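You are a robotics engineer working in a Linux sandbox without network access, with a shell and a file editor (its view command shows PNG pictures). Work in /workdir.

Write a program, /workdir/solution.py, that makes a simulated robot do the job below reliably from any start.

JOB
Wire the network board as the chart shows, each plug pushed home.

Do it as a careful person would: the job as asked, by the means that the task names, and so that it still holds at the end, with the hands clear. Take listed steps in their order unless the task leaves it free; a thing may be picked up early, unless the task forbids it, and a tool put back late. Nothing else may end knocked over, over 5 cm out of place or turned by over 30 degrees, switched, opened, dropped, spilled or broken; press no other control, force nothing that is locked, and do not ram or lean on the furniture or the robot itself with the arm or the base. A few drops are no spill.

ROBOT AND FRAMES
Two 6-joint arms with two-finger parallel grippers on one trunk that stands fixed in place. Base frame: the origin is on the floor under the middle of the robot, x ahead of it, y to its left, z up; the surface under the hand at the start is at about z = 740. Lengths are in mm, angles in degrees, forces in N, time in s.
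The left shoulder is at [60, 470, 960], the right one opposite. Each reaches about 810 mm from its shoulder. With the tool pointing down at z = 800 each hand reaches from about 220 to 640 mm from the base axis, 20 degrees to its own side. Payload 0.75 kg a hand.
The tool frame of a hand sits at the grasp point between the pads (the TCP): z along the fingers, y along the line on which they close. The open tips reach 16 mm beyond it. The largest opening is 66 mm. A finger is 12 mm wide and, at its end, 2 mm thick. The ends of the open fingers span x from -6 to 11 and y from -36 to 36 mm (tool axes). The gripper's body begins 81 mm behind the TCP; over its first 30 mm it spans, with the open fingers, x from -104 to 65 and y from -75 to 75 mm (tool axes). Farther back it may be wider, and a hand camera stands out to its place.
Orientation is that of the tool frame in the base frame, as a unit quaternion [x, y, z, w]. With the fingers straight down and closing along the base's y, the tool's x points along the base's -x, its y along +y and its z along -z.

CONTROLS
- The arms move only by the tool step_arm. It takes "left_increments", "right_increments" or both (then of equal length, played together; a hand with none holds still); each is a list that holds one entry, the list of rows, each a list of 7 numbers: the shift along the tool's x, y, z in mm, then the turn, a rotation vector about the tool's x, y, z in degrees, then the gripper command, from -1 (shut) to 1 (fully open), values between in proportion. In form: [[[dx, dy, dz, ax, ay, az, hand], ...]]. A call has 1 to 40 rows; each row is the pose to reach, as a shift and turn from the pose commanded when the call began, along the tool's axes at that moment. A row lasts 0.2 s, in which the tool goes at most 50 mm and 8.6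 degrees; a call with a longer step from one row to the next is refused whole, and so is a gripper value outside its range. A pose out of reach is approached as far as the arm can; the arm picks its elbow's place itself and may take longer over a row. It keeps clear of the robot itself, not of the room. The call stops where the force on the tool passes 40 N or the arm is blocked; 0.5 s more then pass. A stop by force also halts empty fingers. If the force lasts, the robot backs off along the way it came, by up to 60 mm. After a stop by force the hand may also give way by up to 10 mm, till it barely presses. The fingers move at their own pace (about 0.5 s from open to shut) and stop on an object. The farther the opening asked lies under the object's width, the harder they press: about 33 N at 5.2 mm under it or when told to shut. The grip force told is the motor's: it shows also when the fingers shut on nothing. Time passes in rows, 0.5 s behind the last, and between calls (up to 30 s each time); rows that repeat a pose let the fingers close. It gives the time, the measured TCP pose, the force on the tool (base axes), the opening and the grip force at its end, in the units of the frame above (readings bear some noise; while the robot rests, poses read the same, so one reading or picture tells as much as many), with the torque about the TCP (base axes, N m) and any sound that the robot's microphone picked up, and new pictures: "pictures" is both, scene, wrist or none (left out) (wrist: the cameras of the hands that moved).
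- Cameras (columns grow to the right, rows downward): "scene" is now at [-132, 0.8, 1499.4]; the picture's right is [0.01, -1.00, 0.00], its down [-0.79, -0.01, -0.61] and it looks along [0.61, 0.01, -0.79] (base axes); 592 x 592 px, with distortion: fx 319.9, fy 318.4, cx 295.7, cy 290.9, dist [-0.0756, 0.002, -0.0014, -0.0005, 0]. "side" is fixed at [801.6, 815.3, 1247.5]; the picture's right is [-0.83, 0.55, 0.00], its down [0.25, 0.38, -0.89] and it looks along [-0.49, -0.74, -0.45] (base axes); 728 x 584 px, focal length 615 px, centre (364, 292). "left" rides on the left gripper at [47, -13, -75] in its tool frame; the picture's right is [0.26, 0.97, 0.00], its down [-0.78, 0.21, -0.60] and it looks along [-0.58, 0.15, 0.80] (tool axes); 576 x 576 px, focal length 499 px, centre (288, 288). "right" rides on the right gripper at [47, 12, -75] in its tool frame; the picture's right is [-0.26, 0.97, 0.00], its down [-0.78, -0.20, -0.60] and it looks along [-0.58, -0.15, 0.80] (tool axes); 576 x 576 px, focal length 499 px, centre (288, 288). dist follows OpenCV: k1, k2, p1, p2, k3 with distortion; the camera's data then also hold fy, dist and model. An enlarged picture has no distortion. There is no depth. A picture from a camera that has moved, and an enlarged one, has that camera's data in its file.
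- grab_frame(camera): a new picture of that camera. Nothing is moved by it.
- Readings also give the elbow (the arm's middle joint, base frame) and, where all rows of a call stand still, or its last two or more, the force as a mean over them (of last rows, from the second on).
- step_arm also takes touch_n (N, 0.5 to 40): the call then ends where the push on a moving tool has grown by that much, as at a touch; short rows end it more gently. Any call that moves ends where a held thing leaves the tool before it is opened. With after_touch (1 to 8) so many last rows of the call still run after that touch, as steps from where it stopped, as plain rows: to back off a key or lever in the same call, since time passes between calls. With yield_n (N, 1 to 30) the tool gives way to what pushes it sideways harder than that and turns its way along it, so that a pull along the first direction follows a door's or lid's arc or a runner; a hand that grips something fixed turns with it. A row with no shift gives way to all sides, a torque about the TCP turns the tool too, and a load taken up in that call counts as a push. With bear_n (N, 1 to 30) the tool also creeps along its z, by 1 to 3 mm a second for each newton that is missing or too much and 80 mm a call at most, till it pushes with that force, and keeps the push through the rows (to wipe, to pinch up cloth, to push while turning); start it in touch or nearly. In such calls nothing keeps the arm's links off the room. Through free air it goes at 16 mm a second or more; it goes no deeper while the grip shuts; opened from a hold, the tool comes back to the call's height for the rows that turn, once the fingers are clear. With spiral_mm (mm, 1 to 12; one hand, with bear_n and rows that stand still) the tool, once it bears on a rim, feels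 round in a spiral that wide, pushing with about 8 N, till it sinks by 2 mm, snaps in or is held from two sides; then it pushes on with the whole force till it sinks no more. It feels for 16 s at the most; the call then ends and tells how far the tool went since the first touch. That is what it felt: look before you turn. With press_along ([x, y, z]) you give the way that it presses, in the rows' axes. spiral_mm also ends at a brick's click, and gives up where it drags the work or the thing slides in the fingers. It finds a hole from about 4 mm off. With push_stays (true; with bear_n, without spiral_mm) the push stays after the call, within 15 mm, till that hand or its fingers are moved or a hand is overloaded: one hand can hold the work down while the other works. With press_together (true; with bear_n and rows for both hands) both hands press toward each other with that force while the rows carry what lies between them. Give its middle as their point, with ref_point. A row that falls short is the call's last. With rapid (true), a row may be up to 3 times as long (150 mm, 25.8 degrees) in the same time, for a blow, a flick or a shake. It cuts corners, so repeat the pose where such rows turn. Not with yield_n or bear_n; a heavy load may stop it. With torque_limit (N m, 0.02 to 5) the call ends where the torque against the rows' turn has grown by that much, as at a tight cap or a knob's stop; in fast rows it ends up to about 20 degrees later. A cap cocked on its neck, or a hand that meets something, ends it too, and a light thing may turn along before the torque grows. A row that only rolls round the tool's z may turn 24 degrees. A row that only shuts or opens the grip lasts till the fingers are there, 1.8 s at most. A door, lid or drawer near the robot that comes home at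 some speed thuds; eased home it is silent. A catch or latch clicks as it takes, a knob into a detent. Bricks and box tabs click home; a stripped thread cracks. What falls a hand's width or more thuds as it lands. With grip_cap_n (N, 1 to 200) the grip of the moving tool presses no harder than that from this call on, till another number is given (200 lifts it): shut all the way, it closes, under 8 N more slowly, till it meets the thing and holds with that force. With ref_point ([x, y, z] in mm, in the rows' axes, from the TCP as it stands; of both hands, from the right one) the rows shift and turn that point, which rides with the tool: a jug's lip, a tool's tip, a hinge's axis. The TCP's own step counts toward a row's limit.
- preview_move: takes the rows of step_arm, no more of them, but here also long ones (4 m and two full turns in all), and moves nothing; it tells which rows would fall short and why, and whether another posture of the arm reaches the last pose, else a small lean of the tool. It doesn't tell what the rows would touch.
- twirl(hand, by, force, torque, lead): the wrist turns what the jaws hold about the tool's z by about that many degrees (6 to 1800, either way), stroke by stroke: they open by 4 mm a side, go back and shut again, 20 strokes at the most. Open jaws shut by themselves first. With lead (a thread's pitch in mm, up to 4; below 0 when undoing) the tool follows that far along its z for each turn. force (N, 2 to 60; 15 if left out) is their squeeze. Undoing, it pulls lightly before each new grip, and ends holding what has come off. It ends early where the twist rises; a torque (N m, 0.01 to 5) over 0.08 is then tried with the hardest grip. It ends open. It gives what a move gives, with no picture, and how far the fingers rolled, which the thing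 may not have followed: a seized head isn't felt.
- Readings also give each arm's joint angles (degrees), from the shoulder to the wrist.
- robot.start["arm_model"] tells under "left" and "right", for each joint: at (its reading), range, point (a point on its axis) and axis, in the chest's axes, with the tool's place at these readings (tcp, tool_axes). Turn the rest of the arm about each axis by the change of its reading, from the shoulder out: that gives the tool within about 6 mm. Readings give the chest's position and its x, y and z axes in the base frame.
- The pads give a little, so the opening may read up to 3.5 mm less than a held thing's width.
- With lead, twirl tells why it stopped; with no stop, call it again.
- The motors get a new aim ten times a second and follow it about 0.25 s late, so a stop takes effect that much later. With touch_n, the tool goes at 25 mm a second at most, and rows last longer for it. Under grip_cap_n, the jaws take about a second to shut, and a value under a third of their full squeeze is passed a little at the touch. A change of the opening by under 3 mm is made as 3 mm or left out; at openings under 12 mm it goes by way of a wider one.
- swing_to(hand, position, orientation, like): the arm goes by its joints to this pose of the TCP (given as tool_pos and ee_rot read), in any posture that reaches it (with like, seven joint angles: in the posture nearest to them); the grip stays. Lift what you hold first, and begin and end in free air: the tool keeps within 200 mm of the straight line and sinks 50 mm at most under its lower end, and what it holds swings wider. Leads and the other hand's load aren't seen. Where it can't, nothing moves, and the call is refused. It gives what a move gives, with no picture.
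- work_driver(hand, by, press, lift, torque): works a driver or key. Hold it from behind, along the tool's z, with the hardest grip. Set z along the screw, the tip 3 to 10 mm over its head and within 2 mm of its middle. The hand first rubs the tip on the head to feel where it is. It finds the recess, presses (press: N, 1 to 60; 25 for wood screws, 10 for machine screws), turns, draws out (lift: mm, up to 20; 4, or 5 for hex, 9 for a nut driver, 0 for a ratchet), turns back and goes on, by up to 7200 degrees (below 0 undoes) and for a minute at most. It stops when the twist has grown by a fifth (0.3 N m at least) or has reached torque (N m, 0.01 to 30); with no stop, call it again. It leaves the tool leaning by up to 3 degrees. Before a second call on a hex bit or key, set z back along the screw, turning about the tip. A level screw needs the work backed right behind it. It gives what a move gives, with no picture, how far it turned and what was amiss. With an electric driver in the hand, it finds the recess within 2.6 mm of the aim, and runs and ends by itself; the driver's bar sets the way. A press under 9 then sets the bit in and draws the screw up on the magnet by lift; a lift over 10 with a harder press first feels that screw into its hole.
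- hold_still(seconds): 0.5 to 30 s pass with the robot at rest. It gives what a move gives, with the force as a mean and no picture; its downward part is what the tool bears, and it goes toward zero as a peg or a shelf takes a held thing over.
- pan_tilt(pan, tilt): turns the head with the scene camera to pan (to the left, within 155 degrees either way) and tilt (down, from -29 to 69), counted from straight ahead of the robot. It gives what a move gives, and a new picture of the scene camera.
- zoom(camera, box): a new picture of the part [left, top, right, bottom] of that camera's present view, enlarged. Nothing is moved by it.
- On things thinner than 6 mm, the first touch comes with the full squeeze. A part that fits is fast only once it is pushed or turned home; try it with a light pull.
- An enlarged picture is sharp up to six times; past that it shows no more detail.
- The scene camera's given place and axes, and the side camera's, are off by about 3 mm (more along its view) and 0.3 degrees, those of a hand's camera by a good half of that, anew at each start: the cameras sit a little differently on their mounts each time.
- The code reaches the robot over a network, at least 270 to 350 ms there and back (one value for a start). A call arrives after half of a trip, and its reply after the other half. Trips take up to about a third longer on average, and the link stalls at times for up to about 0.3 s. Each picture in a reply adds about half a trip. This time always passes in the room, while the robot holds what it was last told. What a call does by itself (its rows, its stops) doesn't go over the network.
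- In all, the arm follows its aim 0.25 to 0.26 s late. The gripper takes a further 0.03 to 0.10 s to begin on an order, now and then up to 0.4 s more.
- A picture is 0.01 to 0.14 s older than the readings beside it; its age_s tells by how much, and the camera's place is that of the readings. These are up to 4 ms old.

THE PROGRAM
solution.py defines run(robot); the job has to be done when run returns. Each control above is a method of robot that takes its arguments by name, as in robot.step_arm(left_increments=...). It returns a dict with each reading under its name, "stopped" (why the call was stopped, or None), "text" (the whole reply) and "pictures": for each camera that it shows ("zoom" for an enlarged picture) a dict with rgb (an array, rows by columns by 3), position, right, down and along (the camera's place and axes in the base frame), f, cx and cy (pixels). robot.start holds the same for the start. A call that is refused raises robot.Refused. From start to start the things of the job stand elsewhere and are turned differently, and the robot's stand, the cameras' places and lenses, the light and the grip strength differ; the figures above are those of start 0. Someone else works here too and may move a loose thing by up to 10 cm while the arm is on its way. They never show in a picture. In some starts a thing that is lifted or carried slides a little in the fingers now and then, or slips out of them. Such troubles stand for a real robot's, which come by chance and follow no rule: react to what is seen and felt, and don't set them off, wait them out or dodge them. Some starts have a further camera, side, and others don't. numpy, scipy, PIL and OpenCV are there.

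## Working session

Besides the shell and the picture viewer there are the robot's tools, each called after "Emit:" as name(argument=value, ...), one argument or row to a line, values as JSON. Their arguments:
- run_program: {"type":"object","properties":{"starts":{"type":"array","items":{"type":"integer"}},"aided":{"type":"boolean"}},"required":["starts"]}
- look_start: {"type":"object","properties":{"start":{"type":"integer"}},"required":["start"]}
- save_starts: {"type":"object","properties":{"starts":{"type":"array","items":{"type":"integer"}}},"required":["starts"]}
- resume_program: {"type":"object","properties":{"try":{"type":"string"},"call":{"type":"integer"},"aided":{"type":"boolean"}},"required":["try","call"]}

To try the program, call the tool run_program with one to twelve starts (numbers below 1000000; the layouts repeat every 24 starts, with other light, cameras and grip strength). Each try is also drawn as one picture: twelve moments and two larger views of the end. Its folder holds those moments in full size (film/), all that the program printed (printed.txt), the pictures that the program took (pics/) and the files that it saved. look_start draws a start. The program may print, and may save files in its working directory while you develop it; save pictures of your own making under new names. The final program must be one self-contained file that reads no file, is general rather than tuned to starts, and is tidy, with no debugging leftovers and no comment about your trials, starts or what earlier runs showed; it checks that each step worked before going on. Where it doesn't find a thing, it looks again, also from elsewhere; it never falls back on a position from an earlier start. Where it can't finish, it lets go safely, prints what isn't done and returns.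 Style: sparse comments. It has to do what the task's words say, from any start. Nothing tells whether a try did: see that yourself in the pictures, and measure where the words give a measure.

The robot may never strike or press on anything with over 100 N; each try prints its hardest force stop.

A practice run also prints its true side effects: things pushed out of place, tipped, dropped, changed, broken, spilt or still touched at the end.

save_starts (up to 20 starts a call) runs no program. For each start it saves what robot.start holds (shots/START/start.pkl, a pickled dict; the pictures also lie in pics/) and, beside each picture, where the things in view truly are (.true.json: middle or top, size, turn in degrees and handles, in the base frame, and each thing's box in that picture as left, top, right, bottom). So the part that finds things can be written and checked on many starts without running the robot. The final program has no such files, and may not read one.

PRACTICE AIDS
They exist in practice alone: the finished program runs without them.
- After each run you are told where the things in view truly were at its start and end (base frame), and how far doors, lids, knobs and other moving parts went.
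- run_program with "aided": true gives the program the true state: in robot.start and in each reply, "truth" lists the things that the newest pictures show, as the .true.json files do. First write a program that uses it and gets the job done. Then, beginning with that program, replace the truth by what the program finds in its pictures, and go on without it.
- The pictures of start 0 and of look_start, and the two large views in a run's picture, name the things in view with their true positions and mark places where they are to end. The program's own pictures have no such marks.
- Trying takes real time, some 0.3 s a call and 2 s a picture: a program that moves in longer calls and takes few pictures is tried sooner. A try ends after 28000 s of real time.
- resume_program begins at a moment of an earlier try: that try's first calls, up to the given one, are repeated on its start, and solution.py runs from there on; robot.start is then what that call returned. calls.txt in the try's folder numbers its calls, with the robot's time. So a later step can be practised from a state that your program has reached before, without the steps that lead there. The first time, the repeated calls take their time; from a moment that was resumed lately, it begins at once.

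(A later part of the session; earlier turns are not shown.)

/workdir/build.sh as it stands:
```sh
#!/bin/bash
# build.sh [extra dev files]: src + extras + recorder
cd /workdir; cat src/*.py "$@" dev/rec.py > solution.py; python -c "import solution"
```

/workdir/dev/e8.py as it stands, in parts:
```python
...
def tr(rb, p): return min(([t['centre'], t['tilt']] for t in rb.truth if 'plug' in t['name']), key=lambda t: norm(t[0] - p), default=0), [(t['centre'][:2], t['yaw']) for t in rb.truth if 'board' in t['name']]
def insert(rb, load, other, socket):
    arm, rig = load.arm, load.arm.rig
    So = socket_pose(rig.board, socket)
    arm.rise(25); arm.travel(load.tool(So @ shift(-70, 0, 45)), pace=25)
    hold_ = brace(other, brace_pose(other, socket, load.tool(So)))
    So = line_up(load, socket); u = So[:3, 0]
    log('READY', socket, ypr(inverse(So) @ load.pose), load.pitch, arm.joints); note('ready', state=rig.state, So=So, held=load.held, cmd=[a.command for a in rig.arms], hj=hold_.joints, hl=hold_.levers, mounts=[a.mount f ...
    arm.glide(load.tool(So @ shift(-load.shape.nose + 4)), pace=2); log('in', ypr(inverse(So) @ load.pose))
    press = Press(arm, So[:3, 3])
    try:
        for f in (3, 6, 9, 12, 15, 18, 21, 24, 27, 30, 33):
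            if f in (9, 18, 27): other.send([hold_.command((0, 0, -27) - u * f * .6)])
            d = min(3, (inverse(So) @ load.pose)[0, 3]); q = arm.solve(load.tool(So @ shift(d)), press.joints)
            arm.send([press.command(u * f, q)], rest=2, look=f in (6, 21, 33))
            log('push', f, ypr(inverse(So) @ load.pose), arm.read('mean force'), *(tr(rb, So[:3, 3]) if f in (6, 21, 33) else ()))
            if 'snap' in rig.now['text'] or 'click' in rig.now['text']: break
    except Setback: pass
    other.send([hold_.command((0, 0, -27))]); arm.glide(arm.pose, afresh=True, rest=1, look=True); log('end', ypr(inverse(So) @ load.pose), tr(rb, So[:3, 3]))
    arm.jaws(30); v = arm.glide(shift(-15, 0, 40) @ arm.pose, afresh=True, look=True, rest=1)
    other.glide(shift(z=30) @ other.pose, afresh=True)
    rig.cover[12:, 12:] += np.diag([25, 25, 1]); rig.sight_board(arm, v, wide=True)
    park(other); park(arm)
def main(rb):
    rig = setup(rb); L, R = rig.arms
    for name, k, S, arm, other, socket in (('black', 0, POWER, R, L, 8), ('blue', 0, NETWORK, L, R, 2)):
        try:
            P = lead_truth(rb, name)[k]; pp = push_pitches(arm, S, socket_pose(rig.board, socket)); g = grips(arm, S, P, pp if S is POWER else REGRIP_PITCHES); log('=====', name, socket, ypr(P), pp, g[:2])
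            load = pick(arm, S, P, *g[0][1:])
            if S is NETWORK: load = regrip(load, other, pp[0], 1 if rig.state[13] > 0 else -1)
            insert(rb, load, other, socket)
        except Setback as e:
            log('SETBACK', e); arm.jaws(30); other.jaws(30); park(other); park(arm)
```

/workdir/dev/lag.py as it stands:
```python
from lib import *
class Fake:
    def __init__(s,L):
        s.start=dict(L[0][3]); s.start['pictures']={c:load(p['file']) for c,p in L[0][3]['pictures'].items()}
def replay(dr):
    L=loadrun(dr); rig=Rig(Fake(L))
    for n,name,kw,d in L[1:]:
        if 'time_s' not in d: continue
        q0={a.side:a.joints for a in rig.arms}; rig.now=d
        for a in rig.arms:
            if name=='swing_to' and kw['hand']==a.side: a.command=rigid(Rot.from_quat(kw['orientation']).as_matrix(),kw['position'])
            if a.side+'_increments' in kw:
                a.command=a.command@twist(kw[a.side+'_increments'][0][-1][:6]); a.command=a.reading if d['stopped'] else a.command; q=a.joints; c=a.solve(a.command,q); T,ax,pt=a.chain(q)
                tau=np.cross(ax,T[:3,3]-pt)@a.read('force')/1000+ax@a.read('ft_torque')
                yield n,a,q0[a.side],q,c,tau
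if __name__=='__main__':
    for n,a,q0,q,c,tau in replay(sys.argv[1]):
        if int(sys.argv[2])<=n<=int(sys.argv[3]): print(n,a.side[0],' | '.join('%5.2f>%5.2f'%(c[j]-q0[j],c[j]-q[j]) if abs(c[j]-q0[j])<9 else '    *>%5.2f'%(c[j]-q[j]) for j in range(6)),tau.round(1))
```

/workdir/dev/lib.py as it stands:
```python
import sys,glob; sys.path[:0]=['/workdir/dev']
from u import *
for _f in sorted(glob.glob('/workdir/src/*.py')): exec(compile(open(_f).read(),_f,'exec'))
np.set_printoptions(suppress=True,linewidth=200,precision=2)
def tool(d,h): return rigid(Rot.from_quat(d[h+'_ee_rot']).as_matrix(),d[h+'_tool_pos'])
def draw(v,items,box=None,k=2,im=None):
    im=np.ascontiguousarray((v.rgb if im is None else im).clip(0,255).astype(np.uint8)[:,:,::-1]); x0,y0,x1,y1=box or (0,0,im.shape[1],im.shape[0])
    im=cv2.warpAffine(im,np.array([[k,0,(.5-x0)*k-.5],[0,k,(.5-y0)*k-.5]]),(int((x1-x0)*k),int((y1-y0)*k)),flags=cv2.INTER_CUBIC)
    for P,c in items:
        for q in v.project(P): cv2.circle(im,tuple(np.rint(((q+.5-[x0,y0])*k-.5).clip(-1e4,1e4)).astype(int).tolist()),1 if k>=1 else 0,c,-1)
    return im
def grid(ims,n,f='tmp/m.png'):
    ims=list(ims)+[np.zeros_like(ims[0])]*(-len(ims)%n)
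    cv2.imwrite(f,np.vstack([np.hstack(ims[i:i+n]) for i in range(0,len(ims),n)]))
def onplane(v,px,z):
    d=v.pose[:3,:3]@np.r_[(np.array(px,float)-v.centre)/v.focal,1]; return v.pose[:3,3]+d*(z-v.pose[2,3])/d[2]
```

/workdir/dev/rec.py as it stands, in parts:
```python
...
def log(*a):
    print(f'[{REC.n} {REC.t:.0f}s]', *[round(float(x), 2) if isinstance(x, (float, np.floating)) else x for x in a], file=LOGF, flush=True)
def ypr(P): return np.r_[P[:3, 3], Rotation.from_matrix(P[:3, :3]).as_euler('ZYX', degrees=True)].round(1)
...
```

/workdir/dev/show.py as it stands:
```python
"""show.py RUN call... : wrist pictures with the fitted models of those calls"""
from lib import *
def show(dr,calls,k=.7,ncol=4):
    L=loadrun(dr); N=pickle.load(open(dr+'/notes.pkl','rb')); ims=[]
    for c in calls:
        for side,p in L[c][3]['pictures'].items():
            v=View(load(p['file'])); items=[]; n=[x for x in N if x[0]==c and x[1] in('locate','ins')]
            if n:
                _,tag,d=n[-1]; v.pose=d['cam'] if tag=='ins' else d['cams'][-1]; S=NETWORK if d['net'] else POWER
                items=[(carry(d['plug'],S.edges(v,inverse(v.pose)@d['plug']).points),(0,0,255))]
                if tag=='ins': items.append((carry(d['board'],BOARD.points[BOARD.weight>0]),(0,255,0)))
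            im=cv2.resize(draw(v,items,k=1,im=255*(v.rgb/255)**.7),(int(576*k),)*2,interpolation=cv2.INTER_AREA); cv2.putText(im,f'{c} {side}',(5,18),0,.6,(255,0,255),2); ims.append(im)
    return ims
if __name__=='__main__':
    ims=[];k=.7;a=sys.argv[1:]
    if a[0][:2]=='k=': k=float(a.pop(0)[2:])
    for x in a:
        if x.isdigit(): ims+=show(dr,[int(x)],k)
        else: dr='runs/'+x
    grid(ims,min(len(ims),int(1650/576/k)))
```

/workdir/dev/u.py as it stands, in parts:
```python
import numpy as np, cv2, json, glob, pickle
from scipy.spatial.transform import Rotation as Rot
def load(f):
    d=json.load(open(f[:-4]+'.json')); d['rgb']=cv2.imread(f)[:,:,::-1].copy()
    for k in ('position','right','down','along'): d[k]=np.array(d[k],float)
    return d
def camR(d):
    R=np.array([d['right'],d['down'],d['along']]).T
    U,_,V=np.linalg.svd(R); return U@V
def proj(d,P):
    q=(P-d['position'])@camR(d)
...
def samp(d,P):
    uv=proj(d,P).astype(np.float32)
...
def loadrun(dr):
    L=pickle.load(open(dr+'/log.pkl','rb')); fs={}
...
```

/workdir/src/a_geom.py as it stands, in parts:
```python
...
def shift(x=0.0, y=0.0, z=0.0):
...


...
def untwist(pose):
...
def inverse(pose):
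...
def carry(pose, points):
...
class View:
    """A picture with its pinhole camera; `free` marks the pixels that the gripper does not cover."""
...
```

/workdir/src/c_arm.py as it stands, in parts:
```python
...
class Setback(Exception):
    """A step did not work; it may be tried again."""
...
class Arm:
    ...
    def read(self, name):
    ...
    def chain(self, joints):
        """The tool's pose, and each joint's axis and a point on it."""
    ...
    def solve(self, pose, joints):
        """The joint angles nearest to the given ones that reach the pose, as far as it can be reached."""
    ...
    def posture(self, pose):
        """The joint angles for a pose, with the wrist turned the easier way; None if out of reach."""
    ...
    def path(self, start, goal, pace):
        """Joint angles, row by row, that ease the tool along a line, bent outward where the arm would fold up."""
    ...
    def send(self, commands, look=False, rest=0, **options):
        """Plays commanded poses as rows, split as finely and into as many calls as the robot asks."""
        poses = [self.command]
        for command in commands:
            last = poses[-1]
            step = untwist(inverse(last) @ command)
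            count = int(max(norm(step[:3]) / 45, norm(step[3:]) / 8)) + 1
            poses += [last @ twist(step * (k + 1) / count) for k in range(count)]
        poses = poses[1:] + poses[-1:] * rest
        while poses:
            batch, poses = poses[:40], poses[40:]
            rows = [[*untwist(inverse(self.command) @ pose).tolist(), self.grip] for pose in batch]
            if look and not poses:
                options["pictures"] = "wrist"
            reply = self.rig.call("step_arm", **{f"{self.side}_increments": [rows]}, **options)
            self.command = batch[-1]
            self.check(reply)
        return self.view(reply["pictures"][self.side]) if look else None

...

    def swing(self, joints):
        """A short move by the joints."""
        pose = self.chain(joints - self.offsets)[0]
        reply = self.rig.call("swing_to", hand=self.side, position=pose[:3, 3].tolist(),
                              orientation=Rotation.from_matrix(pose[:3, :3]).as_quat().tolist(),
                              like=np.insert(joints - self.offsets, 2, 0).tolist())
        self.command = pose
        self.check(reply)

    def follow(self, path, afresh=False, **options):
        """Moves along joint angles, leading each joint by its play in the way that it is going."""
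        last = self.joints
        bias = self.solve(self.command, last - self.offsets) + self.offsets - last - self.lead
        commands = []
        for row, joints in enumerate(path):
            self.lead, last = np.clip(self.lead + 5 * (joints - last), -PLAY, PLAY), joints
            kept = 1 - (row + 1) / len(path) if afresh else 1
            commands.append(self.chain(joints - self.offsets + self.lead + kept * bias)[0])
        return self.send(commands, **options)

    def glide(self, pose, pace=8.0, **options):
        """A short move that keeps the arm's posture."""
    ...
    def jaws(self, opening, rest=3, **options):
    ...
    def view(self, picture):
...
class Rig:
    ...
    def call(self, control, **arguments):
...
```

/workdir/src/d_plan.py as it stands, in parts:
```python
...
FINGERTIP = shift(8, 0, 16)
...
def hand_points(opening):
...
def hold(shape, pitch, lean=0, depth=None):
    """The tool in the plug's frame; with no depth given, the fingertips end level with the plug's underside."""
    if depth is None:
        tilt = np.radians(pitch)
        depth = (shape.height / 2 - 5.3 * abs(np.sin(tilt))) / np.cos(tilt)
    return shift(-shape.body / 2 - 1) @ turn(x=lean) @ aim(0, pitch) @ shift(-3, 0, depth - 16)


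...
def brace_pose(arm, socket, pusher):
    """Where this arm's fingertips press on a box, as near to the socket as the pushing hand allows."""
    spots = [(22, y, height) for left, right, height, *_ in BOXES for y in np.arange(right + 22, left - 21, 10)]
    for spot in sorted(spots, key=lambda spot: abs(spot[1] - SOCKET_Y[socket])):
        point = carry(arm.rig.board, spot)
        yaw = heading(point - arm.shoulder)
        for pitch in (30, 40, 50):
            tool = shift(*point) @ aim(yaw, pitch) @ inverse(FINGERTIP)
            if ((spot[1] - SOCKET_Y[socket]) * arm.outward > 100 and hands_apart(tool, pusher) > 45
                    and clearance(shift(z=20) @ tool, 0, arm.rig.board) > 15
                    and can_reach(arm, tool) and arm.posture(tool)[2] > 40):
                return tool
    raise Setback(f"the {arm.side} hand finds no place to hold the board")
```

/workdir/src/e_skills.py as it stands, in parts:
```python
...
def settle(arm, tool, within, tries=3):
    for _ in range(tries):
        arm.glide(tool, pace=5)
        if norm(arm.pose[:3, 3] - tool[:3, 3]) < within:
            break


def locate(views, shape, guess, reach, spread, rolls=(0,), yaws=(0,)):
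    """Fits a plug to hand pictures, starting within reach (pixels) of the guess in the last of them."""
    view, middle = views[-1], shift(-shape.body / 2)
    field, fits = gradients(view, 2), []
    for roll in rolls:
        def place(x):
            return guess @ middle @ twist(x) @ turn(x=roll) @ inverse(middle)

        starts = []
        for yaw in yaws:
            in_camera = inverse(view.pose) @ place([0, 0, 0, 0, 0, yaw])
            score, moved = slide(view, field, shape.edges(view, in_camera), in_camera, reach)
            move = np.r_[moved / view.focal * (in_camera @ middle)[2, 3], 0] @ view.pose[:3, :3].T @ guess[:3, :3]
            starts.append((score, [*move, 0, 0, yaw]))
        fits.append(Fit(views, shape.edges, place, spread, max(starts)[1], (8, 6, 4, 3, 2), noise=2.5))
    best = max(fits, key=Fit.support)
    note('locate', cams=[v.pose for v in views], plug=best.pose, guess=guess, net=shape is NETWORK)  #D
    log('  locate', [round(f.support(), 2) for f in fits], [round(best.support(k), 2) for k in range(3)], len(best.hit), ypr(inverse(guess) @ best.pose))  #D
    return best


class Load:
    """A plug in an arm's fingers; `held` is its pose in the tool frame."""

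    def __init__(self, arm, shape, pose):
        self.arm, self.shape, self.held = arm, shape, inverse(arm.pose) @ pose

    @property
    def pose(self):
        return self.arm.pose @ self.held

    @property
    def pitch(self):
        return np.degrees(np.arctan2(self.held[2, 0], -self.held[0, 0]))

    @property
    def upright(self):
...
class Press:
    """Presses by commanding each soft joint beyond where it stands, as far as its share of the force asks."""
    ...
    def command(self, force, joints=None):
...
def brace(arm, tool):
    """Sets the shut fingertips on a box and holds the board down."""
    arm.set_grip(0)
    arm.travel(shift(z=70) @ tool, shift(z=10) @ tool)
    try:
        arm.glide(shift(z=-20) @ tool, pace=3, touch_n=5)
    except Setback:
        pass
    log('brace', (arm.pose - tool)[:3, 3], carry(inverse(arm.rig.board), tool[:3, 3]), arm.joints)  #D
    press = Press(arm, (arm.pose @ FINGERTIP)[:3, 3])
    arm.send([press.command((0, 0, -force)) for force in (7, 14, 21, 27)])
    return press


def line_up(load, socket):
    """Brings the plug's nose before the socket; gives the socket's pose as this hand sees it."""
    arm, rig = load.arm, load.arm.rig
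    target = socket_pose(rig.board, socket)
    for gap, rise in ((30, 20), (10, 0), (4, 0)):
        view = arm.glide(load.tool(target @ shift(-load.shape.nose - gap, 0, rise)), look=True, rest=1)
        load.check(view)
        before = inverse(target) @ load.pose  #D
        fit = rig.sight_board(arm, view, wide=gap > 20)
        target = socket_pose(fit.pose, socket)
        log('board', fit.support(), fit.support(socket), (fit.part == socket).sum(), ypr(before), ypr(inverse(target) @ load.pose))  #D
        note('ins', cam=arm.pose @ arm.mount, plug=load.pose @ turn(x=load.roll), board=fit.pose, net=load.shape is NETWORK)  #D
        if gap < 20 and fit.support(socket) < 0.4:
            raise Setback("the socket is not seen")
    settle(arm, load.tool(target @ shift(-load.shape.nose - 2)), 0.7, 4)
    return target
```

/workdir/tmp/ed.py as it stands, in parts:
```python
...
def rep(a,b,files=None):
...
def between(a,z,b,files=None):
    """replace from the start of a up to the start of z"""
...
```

```bash
cd /workdir && python - <<'E'
import sys; sys.path[:0]=['dev']
from lag import *
L=loadrun(f'runs/016_start1')
for c in list(range(20,32))+[60,61,64,68,73]: print(c,L[c][1],'L' if 'left_increments' in L[c][2] else 'R',L[c][3]['left_tool_pos'],L[c][3]['left_force'],L[c][3]['right_tool_pos'],L[c][3]['right_force'])
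for c in (21,30,46): print([t for t in L[c][3]['truth'] if 'board' in t['name']])
print(L[29][3]['text'])
E
sed -n 18,31p runs/016_start1/calls.txt | cut -c1-200
```

```text
20 step_arm L [598.8, 174.5, 814.2] [10.7, 5.4, 30.9] [314.8, -425.0, 998.4] [0.3, 0.8, 0.0]
21 step_arm L [598.7, 174.7, 814.2] [15.8, 3.3, 31.1] [314.8, -425.1, 998.4] [1.4, 0.6, -0.3]
22 step_arm L [598.8, 173.8, 814.4] [0.1, -0.2, 28.0] [314.7, -425.1, 998.4] [0.3, 1.1, -0.5]
23 step_arm R [598.9, 173.8, 814.3] [-1.7, 0.5, 28.8] [502.3, -30.2, 780.7] [-5.5, -7.7, 2.0]
24 step_arm R [598.7, 173.1, 814.0] [-1.3, -0.2, 2.0] [510.5, -27.3, 775.7] [3.8, 4.1, -1.7]
25 step_arm R [598.7, 173.1, 814.1] [0.2, -0.7, -0.8] [511.4, -27.7, 775.1] [-0.5, 7.8, -2.5]
26 step_arm R [598.7, 173.1, 814.1] [-1.0, 0.0, 0.5] [511.5, -28.6, 775.1] [-8.6, 1.9, -1.6]
27 step_arm R [598.8, 173.2, 814.1] [-0.3, -0.9, 0.8] [511.6, -28.5, 775.2] [-8.6, 5.7, -2.3]
28 step_arm R [598.8, 173.2, 814.1] [-0.4, -0.1, 0.4] [519.4, -36.3, 775.5] [-9.4, 4.2, -3.0]
29 step_arm R [598.9, 173.3, 814.1] [-0.1, -0.2, -0.4] [531.0, -47.6, 776.9] [-7.5, 4.5, -2.4]
30 step_arm R [598.9, 173.4, 814.1] [-0.5, -0.5, -0.3] [500.6, -48.4, 775.8] [6.2, 8.2, -4.4]
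31 step_arm R [598.9, 173.4, 814.1] [-0.6, -0.3, 0.1] [498.9, -48.4, 861.9] [0.7, 1.9, -3.3]
60 step_arm R [312.7, 438.1, 996.4] [0.3, -0.5, -0.9] [594.0, -38.1, 819.3] [9.1, -8.1, 32.0]
61 step_arm R [312.6, 438.2, 996.4] [-0.4, 0.8, 0.2] [594.5, -38.1, 818.7] [5.7, 5.0, 28.2]
64 step_arm L [503.3, 327.5, 772.4] [-3.0, 1.7, 1.5] [594.6, -38.1, 818.7] [2.7, 2.4, 29.2]
68 step_arm L [522.5, 327.6, 775.9] [-10.6, -0.1, 0.2] [594.4, -38.1, 819.4] [-2.6, -2.8, 0.3]
73 step_arm L [536.2, 339.9, 784.3] [-9.7, -1.5, -2.8] [594.8, -37.8, 819.5] [-2.4, -1.9, 0.0]
[{'name': 'network board', 'centre': [591.0, 61.0, 815.0], 'size': [670.0, 140.0, 150.0], 'yaw': -91.0, 'tilt': 0, 'foot_top_z': [740.0, 890.0]}]
[{'name': 'network board', 'centre': [607.0, 62.0, 815.0], 'size': [670.0, 140.0, 150.0], 'yaw': -89.0, 'tilt': 0, 'foot_top_z': [740.0, 890.0]}]
[{'name': 'network board', 'centre': [607.0, 62.0, 815.0], 'size': [670.0, 140.0, 150.0], 'yaw': -89.0, 'tilt': 0, 'foot_top_z': [740.0, 890.0]}]
time_s: 94.3
left_tool_pos: [598.9, 173.3, 814.1]
left_ee_rot: [0.269, 0.934, -0.043, 0.231]
left_force: [-0.1, -0.2, -0.4]
left_mean force: [-0.13, 0.13, -0.09]
left_ft_torque: [-0.01, -0.01, 0.01]
left_opening: 0.0
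left_gripper_force: 25.4
left_joint angles: [29.2, 45.7, 0.0, 71.0, -2.0, 36.3, -1.6]
left_elbow: [284.1, 345.1, 1126.9]
right_tool_pos: [531.0, -47.6, 776.9]
right_ee_rot: [0.042, 0.932, -0.016, 0.36]
right_force: [-7.5, 4.5, -2.4]
right_mean force: [-9.99, 3.52, -2.61]
right_ft_torque: [-0.03, 0.18, 0.0]
right_opening: 0.0
right_gripper_force: 24.9
right_joint angles: [52.2, 58.1, 0.0, 60.4, -49.7, 47.8, 87.5]
right_elbow: [235.1, -244.0, 1068.1]
right joints allow a turn about the tool's z of: [80.0, -260.0]
chest position: [-0.3, 0.0, 959.9]
chest axes: [[1.0, 0.0, 0.0003], [0.0, 1.0, 0.0], [-0.0003, 0.0, 1.0]]
head pan, tilt: [0.2, 42.9]
18 67.6 s step_arm
19 69.6 s step_arm
20 71.5 s step_arm
21 73.3 s step_arm
22 74.8 s step_arm
23 82.1 s step_arm
24 84.9 s step_arm
25 86.8 s step_arm
26 88.7 s step_arm
27 90.5 s step_arm
28 92.4 s step_arm
29 94.3 s step_arm
30 96.6 s step_arm
31 99.7 s step_arm
```

```bash
cd /workdir
python - <<'E' || rm tmp/m.png
import sys; sys.path[:0]=['dev']
from lib import *
ims=[]
for f,box,k in (('shots/0/pics/000_side.png',(130,384,630,584),1.4),('runs/005_start0/pics/004_zoom.png',(0,0,500,200),1.4)):
    ims.append(draw(View(load(f)),[],box,k))
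for s in (0,7):
    a=cv2.imread(f'runs/015_start{s}/pics/'+sorted(x.split('/')[-1] for x in glob.glob(f'runs/015_start{s}/pics/*scene.png'))[-1]); d=load(sorted(glob.glob(f'runs/015_start{s}/pics/*scene.png'))[-1]); c=proj(d,np.array([580,450,780.])).astype(int)
    ims.append(cv2.resize(a[c[1]-50:c[1]+62,20:300],(700,280),interpolation=cv2.INTER_CUBIC))
grid(ims,2)
print([s for s in range(24) if glob.glob(f'shots/{s}/pics/*side.png')])
E
tmp/lg 015_start7 | tail -n 6; tmp/lg 015_start0 | tail -n 6
```

```text
[0, 1, 2, 3, 4, 5, 6, 7, 8, 9, 10, 11, 12, 13, 14, 15, 16, 17, 18, 19, 20, 21, 22, 23]
[51 141s] ===== blue 2 [444.8 379.9 747.0 81.9 0.0 0.0 ] [30, 35, 40, 45, 25] [(3.6240120002160694, 30, -8), (4.0, 30, -16)]
[52 149s] locate [0.9, 0.34, 0.23, 0.29, 0.2, 0.31] [0.62, 1.0, 0.76] 97 [-1.2 -1.8 -1.1 -2.2 0.4 0.1]
[53 152s] locate [0.61, 0.23, 0.21, 0.27, 0.22, 0.27] [0.59, 0.64, 0.56] 217 [1.4 -0.4 -0.2 -0.4 -2.7 -1.1]
[56 157s] >> stopped in row 3 (left hand): the force on the tool passed its limit at 41 N 
[56 157s] SETBACK the left arm was stopped: stopped in row 3 (left hand): the force on the tool passed its limit at 41 N 
[61 171s] real 210.93 cpu 7.18
[54 142s] ===== blue 2 [473.8 426.9 747.0 95.2 0.0 0.0 ] [30, 35, 40, 45, 25] [(7.946143458874262, 10, -16), (8.0, 10, -24)]
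[55 150s] locate [0.8, 0.35, 0.44, 0.41, 0.27, 0.53] [0.38, 0.95, 0.75] 111 [-0.2 0.4 -0.7 1.0 -0.5 0.2]
[56 152s] locate [0.54, 0.33, 0.24, 0.39, 0.25, 0.31] [0.5, 0.64, 0.29] 252 [-0.4 0.2 0.6 -0.4 -2.1 -3.5]
[58 156s] >> stopped in row 3 (left hand): the force on the tool passed its limit at 40 N 
[58 156s] SETBACK the left arm was stopped: stopped in row 3 (left hand): the force on the tool passed its limit at 40 N 
[63 170s] real 215.51 cpu 7.03
```

View /workdir/tmp/m.png

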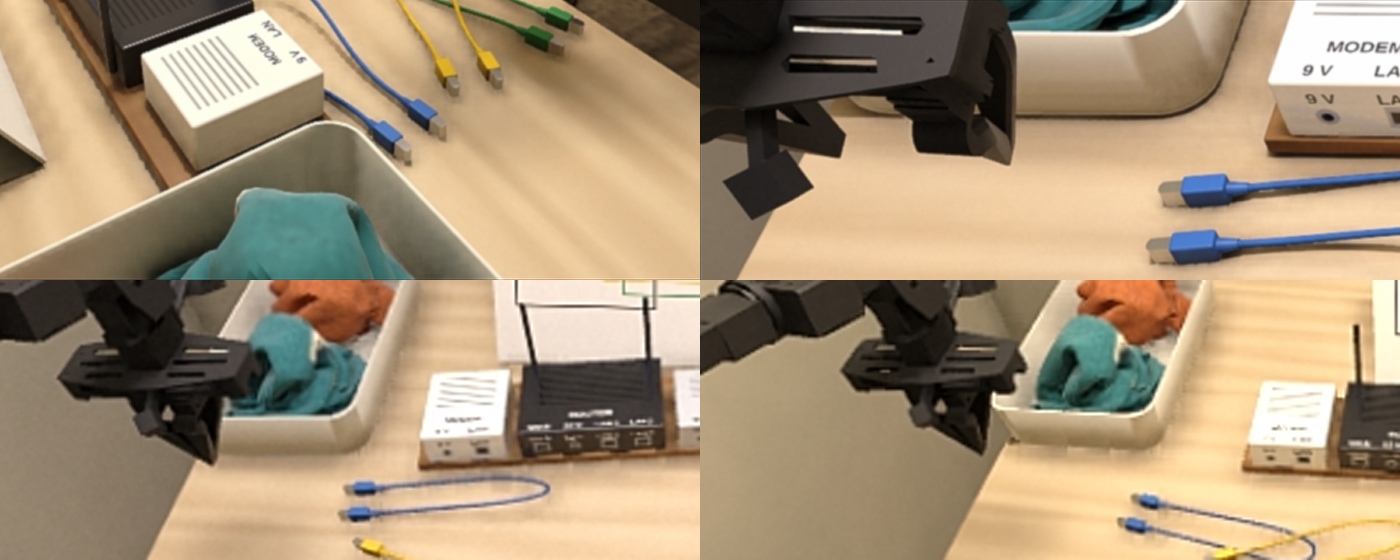

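```bash
cd /workdir && python - <<'E'
import sys; sys.path[:0]=['dev']
from lib import *
a=View(load('shots/0/pics/000_side.png')); b=View(load('runs/005_start0/pics/004_zoom.png'))
for z in (820,840,860,880):
    print(z,[onplane(a,np.array(p)/1.4+(130,384),z)[:2] for p in ((385,155),(500,272),(100,222))],[onplane(b,np.array(p)/1.4,z)[:2] for p in ((320,37),(420,39),(485,5))])
print(onplane(b,np.array((400,116))/1.4,740))
for s,c in((0,57),(7,54)):
    L=loadrun(f'runs/015_start{s}'); P=carry(tool(L[c][3],'left'),hand_points(28)); print(s,P[np.argsort(-P[:,0])[:4]].round().tolist())
E
```

```text
820 [array([535.57, 482.96]), array([534.56, 590.83]), array([712.82, 431.03])] [array([521.35, 495.3 ]), array([520.44, 440.6 ]), array([546.67, 412.39])]
840 [array([548.02, 498.51]), array([547.05, 601.33]), array([716.97, 449.  ])] [array([502.12, 480.74]), array([501.23, 427.65]), array([526.69, 400.27])]
860 [array([560.47, 514.06]), array([559.55, 611.84]), array([721.13, 466.98])] [array([482.88, 466.18]), array([482.02, 414.71]), array([506.71, 388.16])]
880 [array([572.91, 529.6 ]), array([572.04, 622.34]), array([725.28, 484.96])] [array([463.65, 451.63]), array([462.82, 401.76]), array([486.73, 376.04])]
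[535.14 485.79 740.  ]
0 [[529.0, 384.0, 848.0], [523.0, 378.0, 872.0], [519.0, 435.0, 856.0], [513.0, 429.0, 881.0]]
7 [[502.0, 346.0, 844.0], [498.0, 333.0, 867.0], [497.0, 300.0, 818.0], [493.0, 288.0, 840.0]]
```

```bash
cd /workdir; python dev/show.py k=.9 015_start1 55 60 66 67 75 88 || rm tmp/m.png
```

```text
(no output)
```

View /workdir/tmp/m.png

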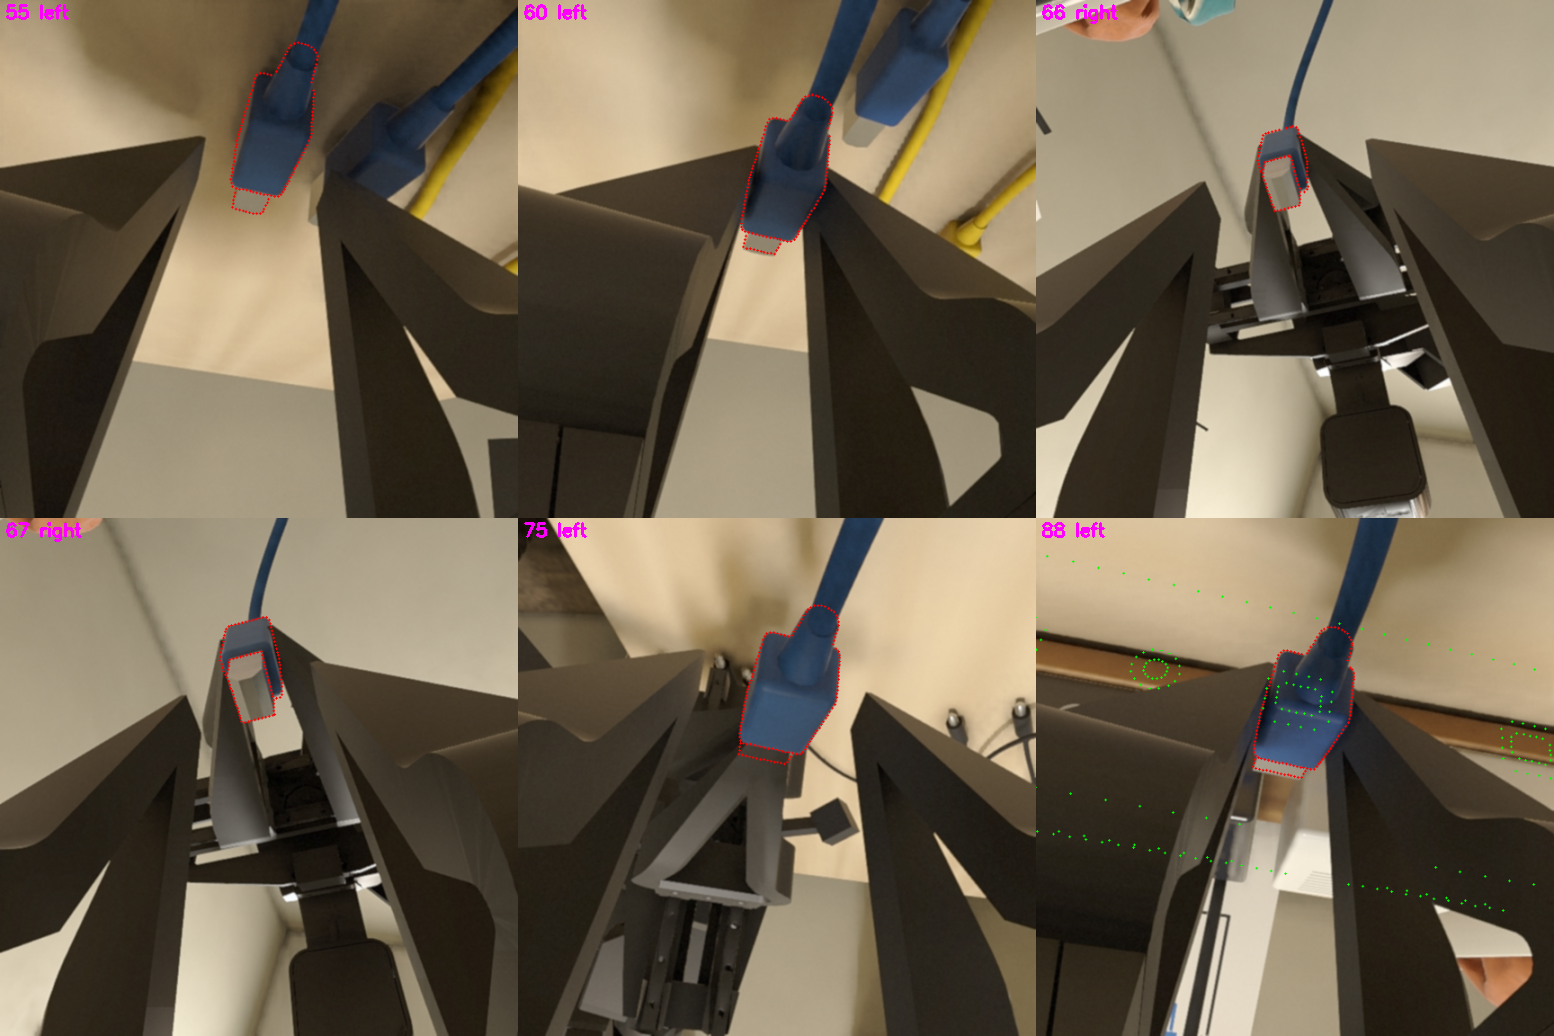

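```bash
cd /workdir && PYTHONPATH=tmp python - <<'E'
from ed import *
between('''        while poses:
            batch''','    def swing(','''        while poses:
            batch, poses = poses[:40], poses[40:]
            if look and not poses:
                options["pictures"] = "wrist"
            self.rig.play({self: batch}, **options)
        return self.view(self.rig.now["pictures"][self.side]) if look else None

''')
between('''        reply = self.rig.call("swing_to"''','    def follow(','''        self.rig.call("swing_to", hand=self.side, position=pose[:3, 3].tolist(),
                      orientation=Rotation.from_matrix(pose[:3, :3]).as_quat().tolist(),
                      like=np.insert(joints - self.offsets, 2, 0).tolist())
        self.command = pose
        self.rig.check()

''')
rep('''    @property
    def board(self)''','''    def play(self, commands, **options):
        """One call with the commanded poses of one arm or both."""
        for arm, poses in commands.items():
            rows = [[*untwist(inverse(arm.command) @ pose).tolist(), arm.grip] for pose in poses]
            options[f"{arm.side}_increments"] = [rows]
        self.call("step_arm", **options)
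        for arm, poses in commands.items():
            arm.command = poses[-1]
        self.check()

    def check(self):
        """After a stop, both arms are commanded to where they stand."""
        if self.now["stopped"] or "out of reach" in self.now["text"]:
            for arm in self.arms:
                arm.command = arm.reading
            raise Setback(self.now["stopped"] or "a pose was out of reach")

    @property
    def board(self)''')
rep('''tool[:3, 3]) < within:''','''tool[:3, 3]) < within or arm.read("force")[2] > 10:''')
rep('(8, 6, 4, 3, 2), noise=2.5','(8, 6, 4, 3, 3), noise=2.5')
rep('''        depth = (shape.height / 2 - 5.3 * abs(np.sin(tilt))) / np.cos(tilt)''','''        depth = (5.4 - abs(lean) / 10 - 5.3 * abs(np.sin(tilt))) / np.cos(tilt)''')
rep("the fingertips end level with the plug's underside","the fingertips go as deep as the table lets them")
rep('spots = [(22, y','spots = [(45, y')
rep('for pitch in (30, 40, 50):','for pitch in (20, 30, 40):')
rep('and arm.posture(tool)[2] > 40:','' ) if 0 else None
rep('arm.posture(tool)[2] > 40):','(arm.posture(tool)[[2, 4]] > (40, 15)).all()):')
between('''    press = Press(arm, (arm.pose @ FINGERTIP)''','def line_up','''    return Press(arm, (arm.pose @ FINGERTIP)[:3, 3])


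''')
rep('"""Sets the shut fingertips on a box and holds the board down."""','"""Sets the shut fingertips on a box, ready to hold the board."""')
open('/workdir/src/e_skills.py','a').write('''

def push_home(load, target, holder):
    """Pushes harder and harder, against the other hand's pull, till the plug snaps in."""
    arm, rig, axis = load.arm, load.arm.rig, target[:3, 0]
    arm.glide(load.tool(target @ shift(3 - load.shape.nose)), pace=2)
    holder.arm.send([holder.command((0, 0, -force)) for force in (6, 12, 18, 24)])
    pusher, trim, snapped = Press(arm, target[:3, 3]), np.zeros(3), False

    def press(forces):
        joints = arm.solve(load.tool(target @ shift(min(depth, 1))), pusher.joints)
        rig.play({arm: [pusher.command(axis * force + trim * min(1, force / 10), joints) for force in forces],
                  holder.arm: [holder.command((0, 0, -26) - axis * 0.6 * force) for force in forces]})

    depth = (inverse(target) @ load.pose)[0, 3]
    for force in (4, 8, 12, 15, 18, 21, 24, 26, 28, 30, 32, 34):
        press([force - 2, force - 1, force, force, force])
        snapped = "snap" in rig.now["text"]
        depth, felt = (inverse(target) @ load.pose)[0, 3], arm.read("mean force")
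        log('push', force, ypr(inverse(target) @ load.pose), felt.round(), trim.round(), (holder.arm.pose - holder.arm.chain(holder.joints)[0])[:3, 3].round(1), holder.arm.read('mean force').round())  #D
        if snapped or depth > 5 or (force >= 18 and depth < 1 - load.shape.nose):
            break
        trim = np.clip(trim + 0.3 * (felt - axis * (felt @ axis)), -6, 6)
    press(np.linspace(force, 0, 5)[1:])
    holder.arm.send([holder.command((0, 0, -force)) for force in (16, 8, 0)])
    return snapped
''')
F=['/workdir/dev/e8.py']
between("    arm.glide(load.tool(So @ shift(-load.shape.nose + 4))","    arm.jaws(30); v =","""    try: ok = push_home(load, So, hold_)
    except Setback: ok = 'stop'
    arm.send([], rest=1, look=True); log('end', ok, ypr(inverse(So) @ load.pose), tr(rb, So[:3, 3]))
""",F)
rep("1 if rig.state[13] > 0 else -1","1 if rig.state[13] > 0 else -1",F)
E
./build.sh dev/e8.py
```

```text
(no output)
```

Emit:
run_program(
  starts=[0,1,4,7],
  aided=true,
)

```text
start 0: the program ran to its end; ended at 281 s after 105 calls; force stops 0; side effects: none; picture: runs/017_start0/film.png
truly, at the start (base frame, mm): network board middle [573.0, 51.0, 815.0], turned -91.0 degrees; blue network lead middle [466.0, 281.0, 751.0]; network plug middle [435.0, 409.0, 747.0], turned 36.0 degrees; network plug middle [475.0, 414.0, 747.0], turned 30.0 degrees; yellow network lead middle [318.0, 265.0, 753.0]; network plug middle [348.0, 394.0, 747.0], turned 10.0 degrees; network plug middle [386.0, 380.0, 747.0], turned 1.0 degrees; green network lead middle [291.0, 258.0, 746.0]; network plug middle [242.0, 380.0, 748.0], turned 46.0 degrees; network plug middle [281.0, 391.0, 747.0], turned 49.0 degrees; black power lead middle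 [337.0, -278.0, 743.0]; power plug middle [323.0, -148.0, 745.0], turned 0.0 degrees; power plug middle [363.0, -148.0, 745.0], turned 0.0 degrees; black power lead middle [227.0, -236.0, 742.0]; power plug middle [229.0, -105.0, 745.0], turned -7.0 degrees; power plug middle [269.0, -110.0, 745.0], turned -7.0 degrees
truly, at the end (base frame, mm): network board middle [573.0, 51.0, 815.0], turned -91.0 degrees; blue network lead middle [429.0, 239.0, 750.0]; network plug middle [417.0, 385.0, 748.0], turned 4.0 degrees; network plug middle [495.0, 229.0, 774.0], turned 89.0 degrees; yellow network lead middle [318.0, 265.0, 753.0]; network plug middle [348.0, 394.0, 747.0], turned 10.0 degrees; network plug middle [386.0, 380.0, 747.0], turned 1.0 degrees; green network lead middle [291.0, 258.0, 746.0]; network plug middle [242.0, 380.0, 748.0], turned 46.0 degrees; network plug middle [281.0, 391.0, 747.0], turned 49.0 degrees; black power lead middle [390.0, -179.0, 749.0]; power plug middle [302.0, -118.0, 746.0], turned 1.0 degrees; power plug middle [491.0, -50.0, 774.0], turned -88.0 degrees; black power lead middle [227.0, -236.0, 742.0]; power plug middle [229.0, -105.0, 745.0], turned -7.0 degrees; power plug middle [269.0, -110.0, 745.0], turned -7.0 degrees

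start 1: the program ran to its end; ended at 296 s after 111 calls; force stops 0; side effects: none; picture: runs/017_start1/film.png
truly, at the start (base frame, mm): network board middle [591.0, 61.0, 815.0], turned -91.0 degrees; blue network lead middle [404.0, 162.0, 745.0]; network plug middle [411.0, 292.0, 748.0], turned -99.0 degrees; network plug middle [435.0, 291.0, 747.0], turned 13.0 degrees; yellow network lead middle [372.0, 247.0, 749.0]; network plug middle [343.0, 377.0, 747.0], turned 34.0 degrees; network plug middle [383.0, 381.0, 747.0], turned -17.0 degrees; green network lead middle [330.0, 208.0, 754.0]; network plug middle [244.0, 309.0, 748.0], turned 117.0 degrees; network plug middle [278.0, 329.0, 747.0], turned 47.0 degrees; black power lead middle [337.0, -278.0, 743.0]; power plug middle [323.0, -148.0, 745.0], turned 0.0 degrees; power plug middle [363.0, -148.0, 745.0], turned 0.0 degrees; black power lead middle [258.0, -232.0, 743.0]; power plug middle [234.0, -104.0, 745.0], turned 4.0 degrees; power plug middle [274.0, -101.0, 745.0], turned 5.0 degrees
truly, at the end (base frame, mm): network board middle [591.0, 61.0, 815.0], turned -91.0 degrees; blue network lead middle [410.0, 169.0, 748.0]; network plug middle [382.0, 295.0, 749.0], turned -84.0 degrees; network plug middle [516.0, 240.0, 774.0], turned 89.0 degrees; yellow network lead middle [372.0, 247.0, 749.0]; network plug middle [343.0, 377.0, 747.0], turned 36.0 degrees; network plug middle [383.0, 381.0, 747.0], turned -2.0 degrees; green network lead middle [330.0, 208.0, 753.0]; network plug middle [244.0, 309.0, 748.0], turned 119.0 degrees; network plug middle [278.0, 329.0, 747.0], turned 44.0 degrees; black power lead middle [399.0, -168.0, 750.0]; power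 plug middle [297.0, -114.0, 746.0], turned 8.0 degrees; power plug middle [508.0, -39.0, 774.0], turned -90.0 degrees; black power lead middle [258.0, -232.0, 743.0]; power plug middle [234.0, -104.0, 745.0], turned 4.0 degrees; power plug middle [274.0, -101.0, 745.0], turned 5.0 degrees

start 4: the program ran to its end; ended at 271 s after 100 calls; force stops 0; side effects: none; picture: runs/017_start4/film.png
truly, at the start (base frame, mm): network board middle [584.0, -21.0, 815.0], turned -92.0 degrees; blue network lead middle [412.0, 175.0, 745.0]; network plug middle [392.0, 306.0, 747.0], turned -13.0 degrees; network plug middle [432.0, 306.0, 747.0], turned 22.0 degrees; yellow network lead middle [364.0, 257.0, 753.0]; network plug middle [333.0, 386.0, 747.0], turned 38.0 degrees; network plug middle [372.0, 391.0, 747.0], turned 17.0 degrees; green network lead middle [289.0, 228.0, 751.0]; network plug middle [246.0, 353.0, 748.0], turned 41.0 degrees; network plug middle [285.0, 361.0, 747.0], turned 33.0 degrees; black power lead middle [347.0, -276.0, 743.0]; power plug middle [324.0, -148.0, 745.0], turned 4.0 degrees; power plug middle [364.0, -145.0, 745.0], turned 4.0 degrees; black power lead middle [263.0, -236.0, 743.0]; power plug middle [245.0, -107.0, 745.0], turned 2.0 degrees; power plug middle [285.0, -106.0, 745.0], turned 2.0 degrees
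truly, at the end (base frame, mm): network board middle [584.0, -21.0, 815.0], turned -92.0 degrees; blue network lead middle [371.0, 150.0, 763.0]; network plug middle [391.0, 305.0, 747.0], turned -9.0 degrees; network plug middle [510.0, 159.0, 774.0], turned -92.0 degrees; yellow network lead middle [359.0, 257.0, 753.0]; network plug middle [334.0, 386.0, 748.0], turned 35.0 degrees; network plug middle [373.0, 391.0, 747.0], turned 3.0 degrees; green network lead middle [289.0, 228.0, 751.0]; network plug middle [246.0, 353.0, 747.0], turned 41.0 degrees; network plug middle [285.0, 361.0, 747.0], turned 34.0 degrees; black power lead middle [376.0, -231.0, 749.0]; power plug middle [321.0, -144.0, 746.0], turned -11.0 degrees; power plug middle [499.0, -121.0, 774.0], turned -90.0 degrees; black power lead middle [263.0, -236.0, 743.0]; power plug middle [245.0, -107.0, 745.0], turned 2.0 degrees; power plug middle [285.0, -106.0, 745.0], turned 2.0 degrees

start 7: the program ran to its end; ended at 284 s after 104 calls; force stops 0; side effects: none; picture: runs/017_start7/film.png
truly, at the start (base frame, mm): network board middle [580.0, -76.0, 815.0], turned -89.0 degrees; blue network lead middle [400.0, 241.0, 745.0]; network plug middle [404.0, 374.0, 747.0], turned -15.0 degrees; network plug middle [443.0, 367.0, 747.0], turned 9.0 degrees; yellow network lead middle [393.0, 120.0, 750.0]; network plug middle [331.0, 237.0, 748.0], turned 50.0 degrees; network plug middle [367.0, 251.0, 748.0], turned 21.0 degrees; green network lead middle [232.0, 184.0, 751.0]; network plug middle [252.0, 315.0, 747.0], turned 14.0 degrees; network plug middle [290.0, 304.0, 747.0], turned 7.0 degrees; black power lead middle [337.0, -328.0, 743.0];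 power plug middle [323.0, -198.0, 745.0], turned 0.0 degrees; power plug middle [363.0, -198.0, 745.0], turned 0.0 degrees; black power lead middle [270.0, -224.0, 743.0]; power plug middle [233.0, -99.0, 745.0], turned 10.0 degrees; power plug middle [273.0, -92.0, 745.0], turned 10.0 degrees
truly, at the end (base frame, mm): network board middle [580.0, -76.0, 815.0], turned -89.0 degrees; blue network lead middle [347.0, 172.0, 762.0]; network plug middle [375.0, 353.0, 748.0], turned -16.0 degrees; network plug middle [498.0, 100.0, 773.0], turned -89.0 degrees; yellow network lead middle [385.0, 117.0, 744.0]; network plug middle [323.0, 233.0, 751.0], turned 24.0 degrees; network plug middle [355.0, 247.0, 748.0], turned 23.0 degrees; green network lead middle [232.0, 184.0, 751.0]; network plug middle [252.0, 315.0, 747.0], turned 1.0 degrees; network plug middle [290.0, 304.0, 747.0], turned 8.0 degrees; black power lead middle [380.0, -289.0, 750.0]; power plug middle [322.0, -196.0, 746.0], turned -7.0 degrees; power plug middle [499.0, -180.0, 774.0], turned -86.0 degrees; black power lead middle [270.0, -224.0, 743.0]; power plug middle [233.0, -99.0, 745.0], turned 10.0 degrees; power plug middle [273.0, -92.0, 745.0], turned 10.0 degrees
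```

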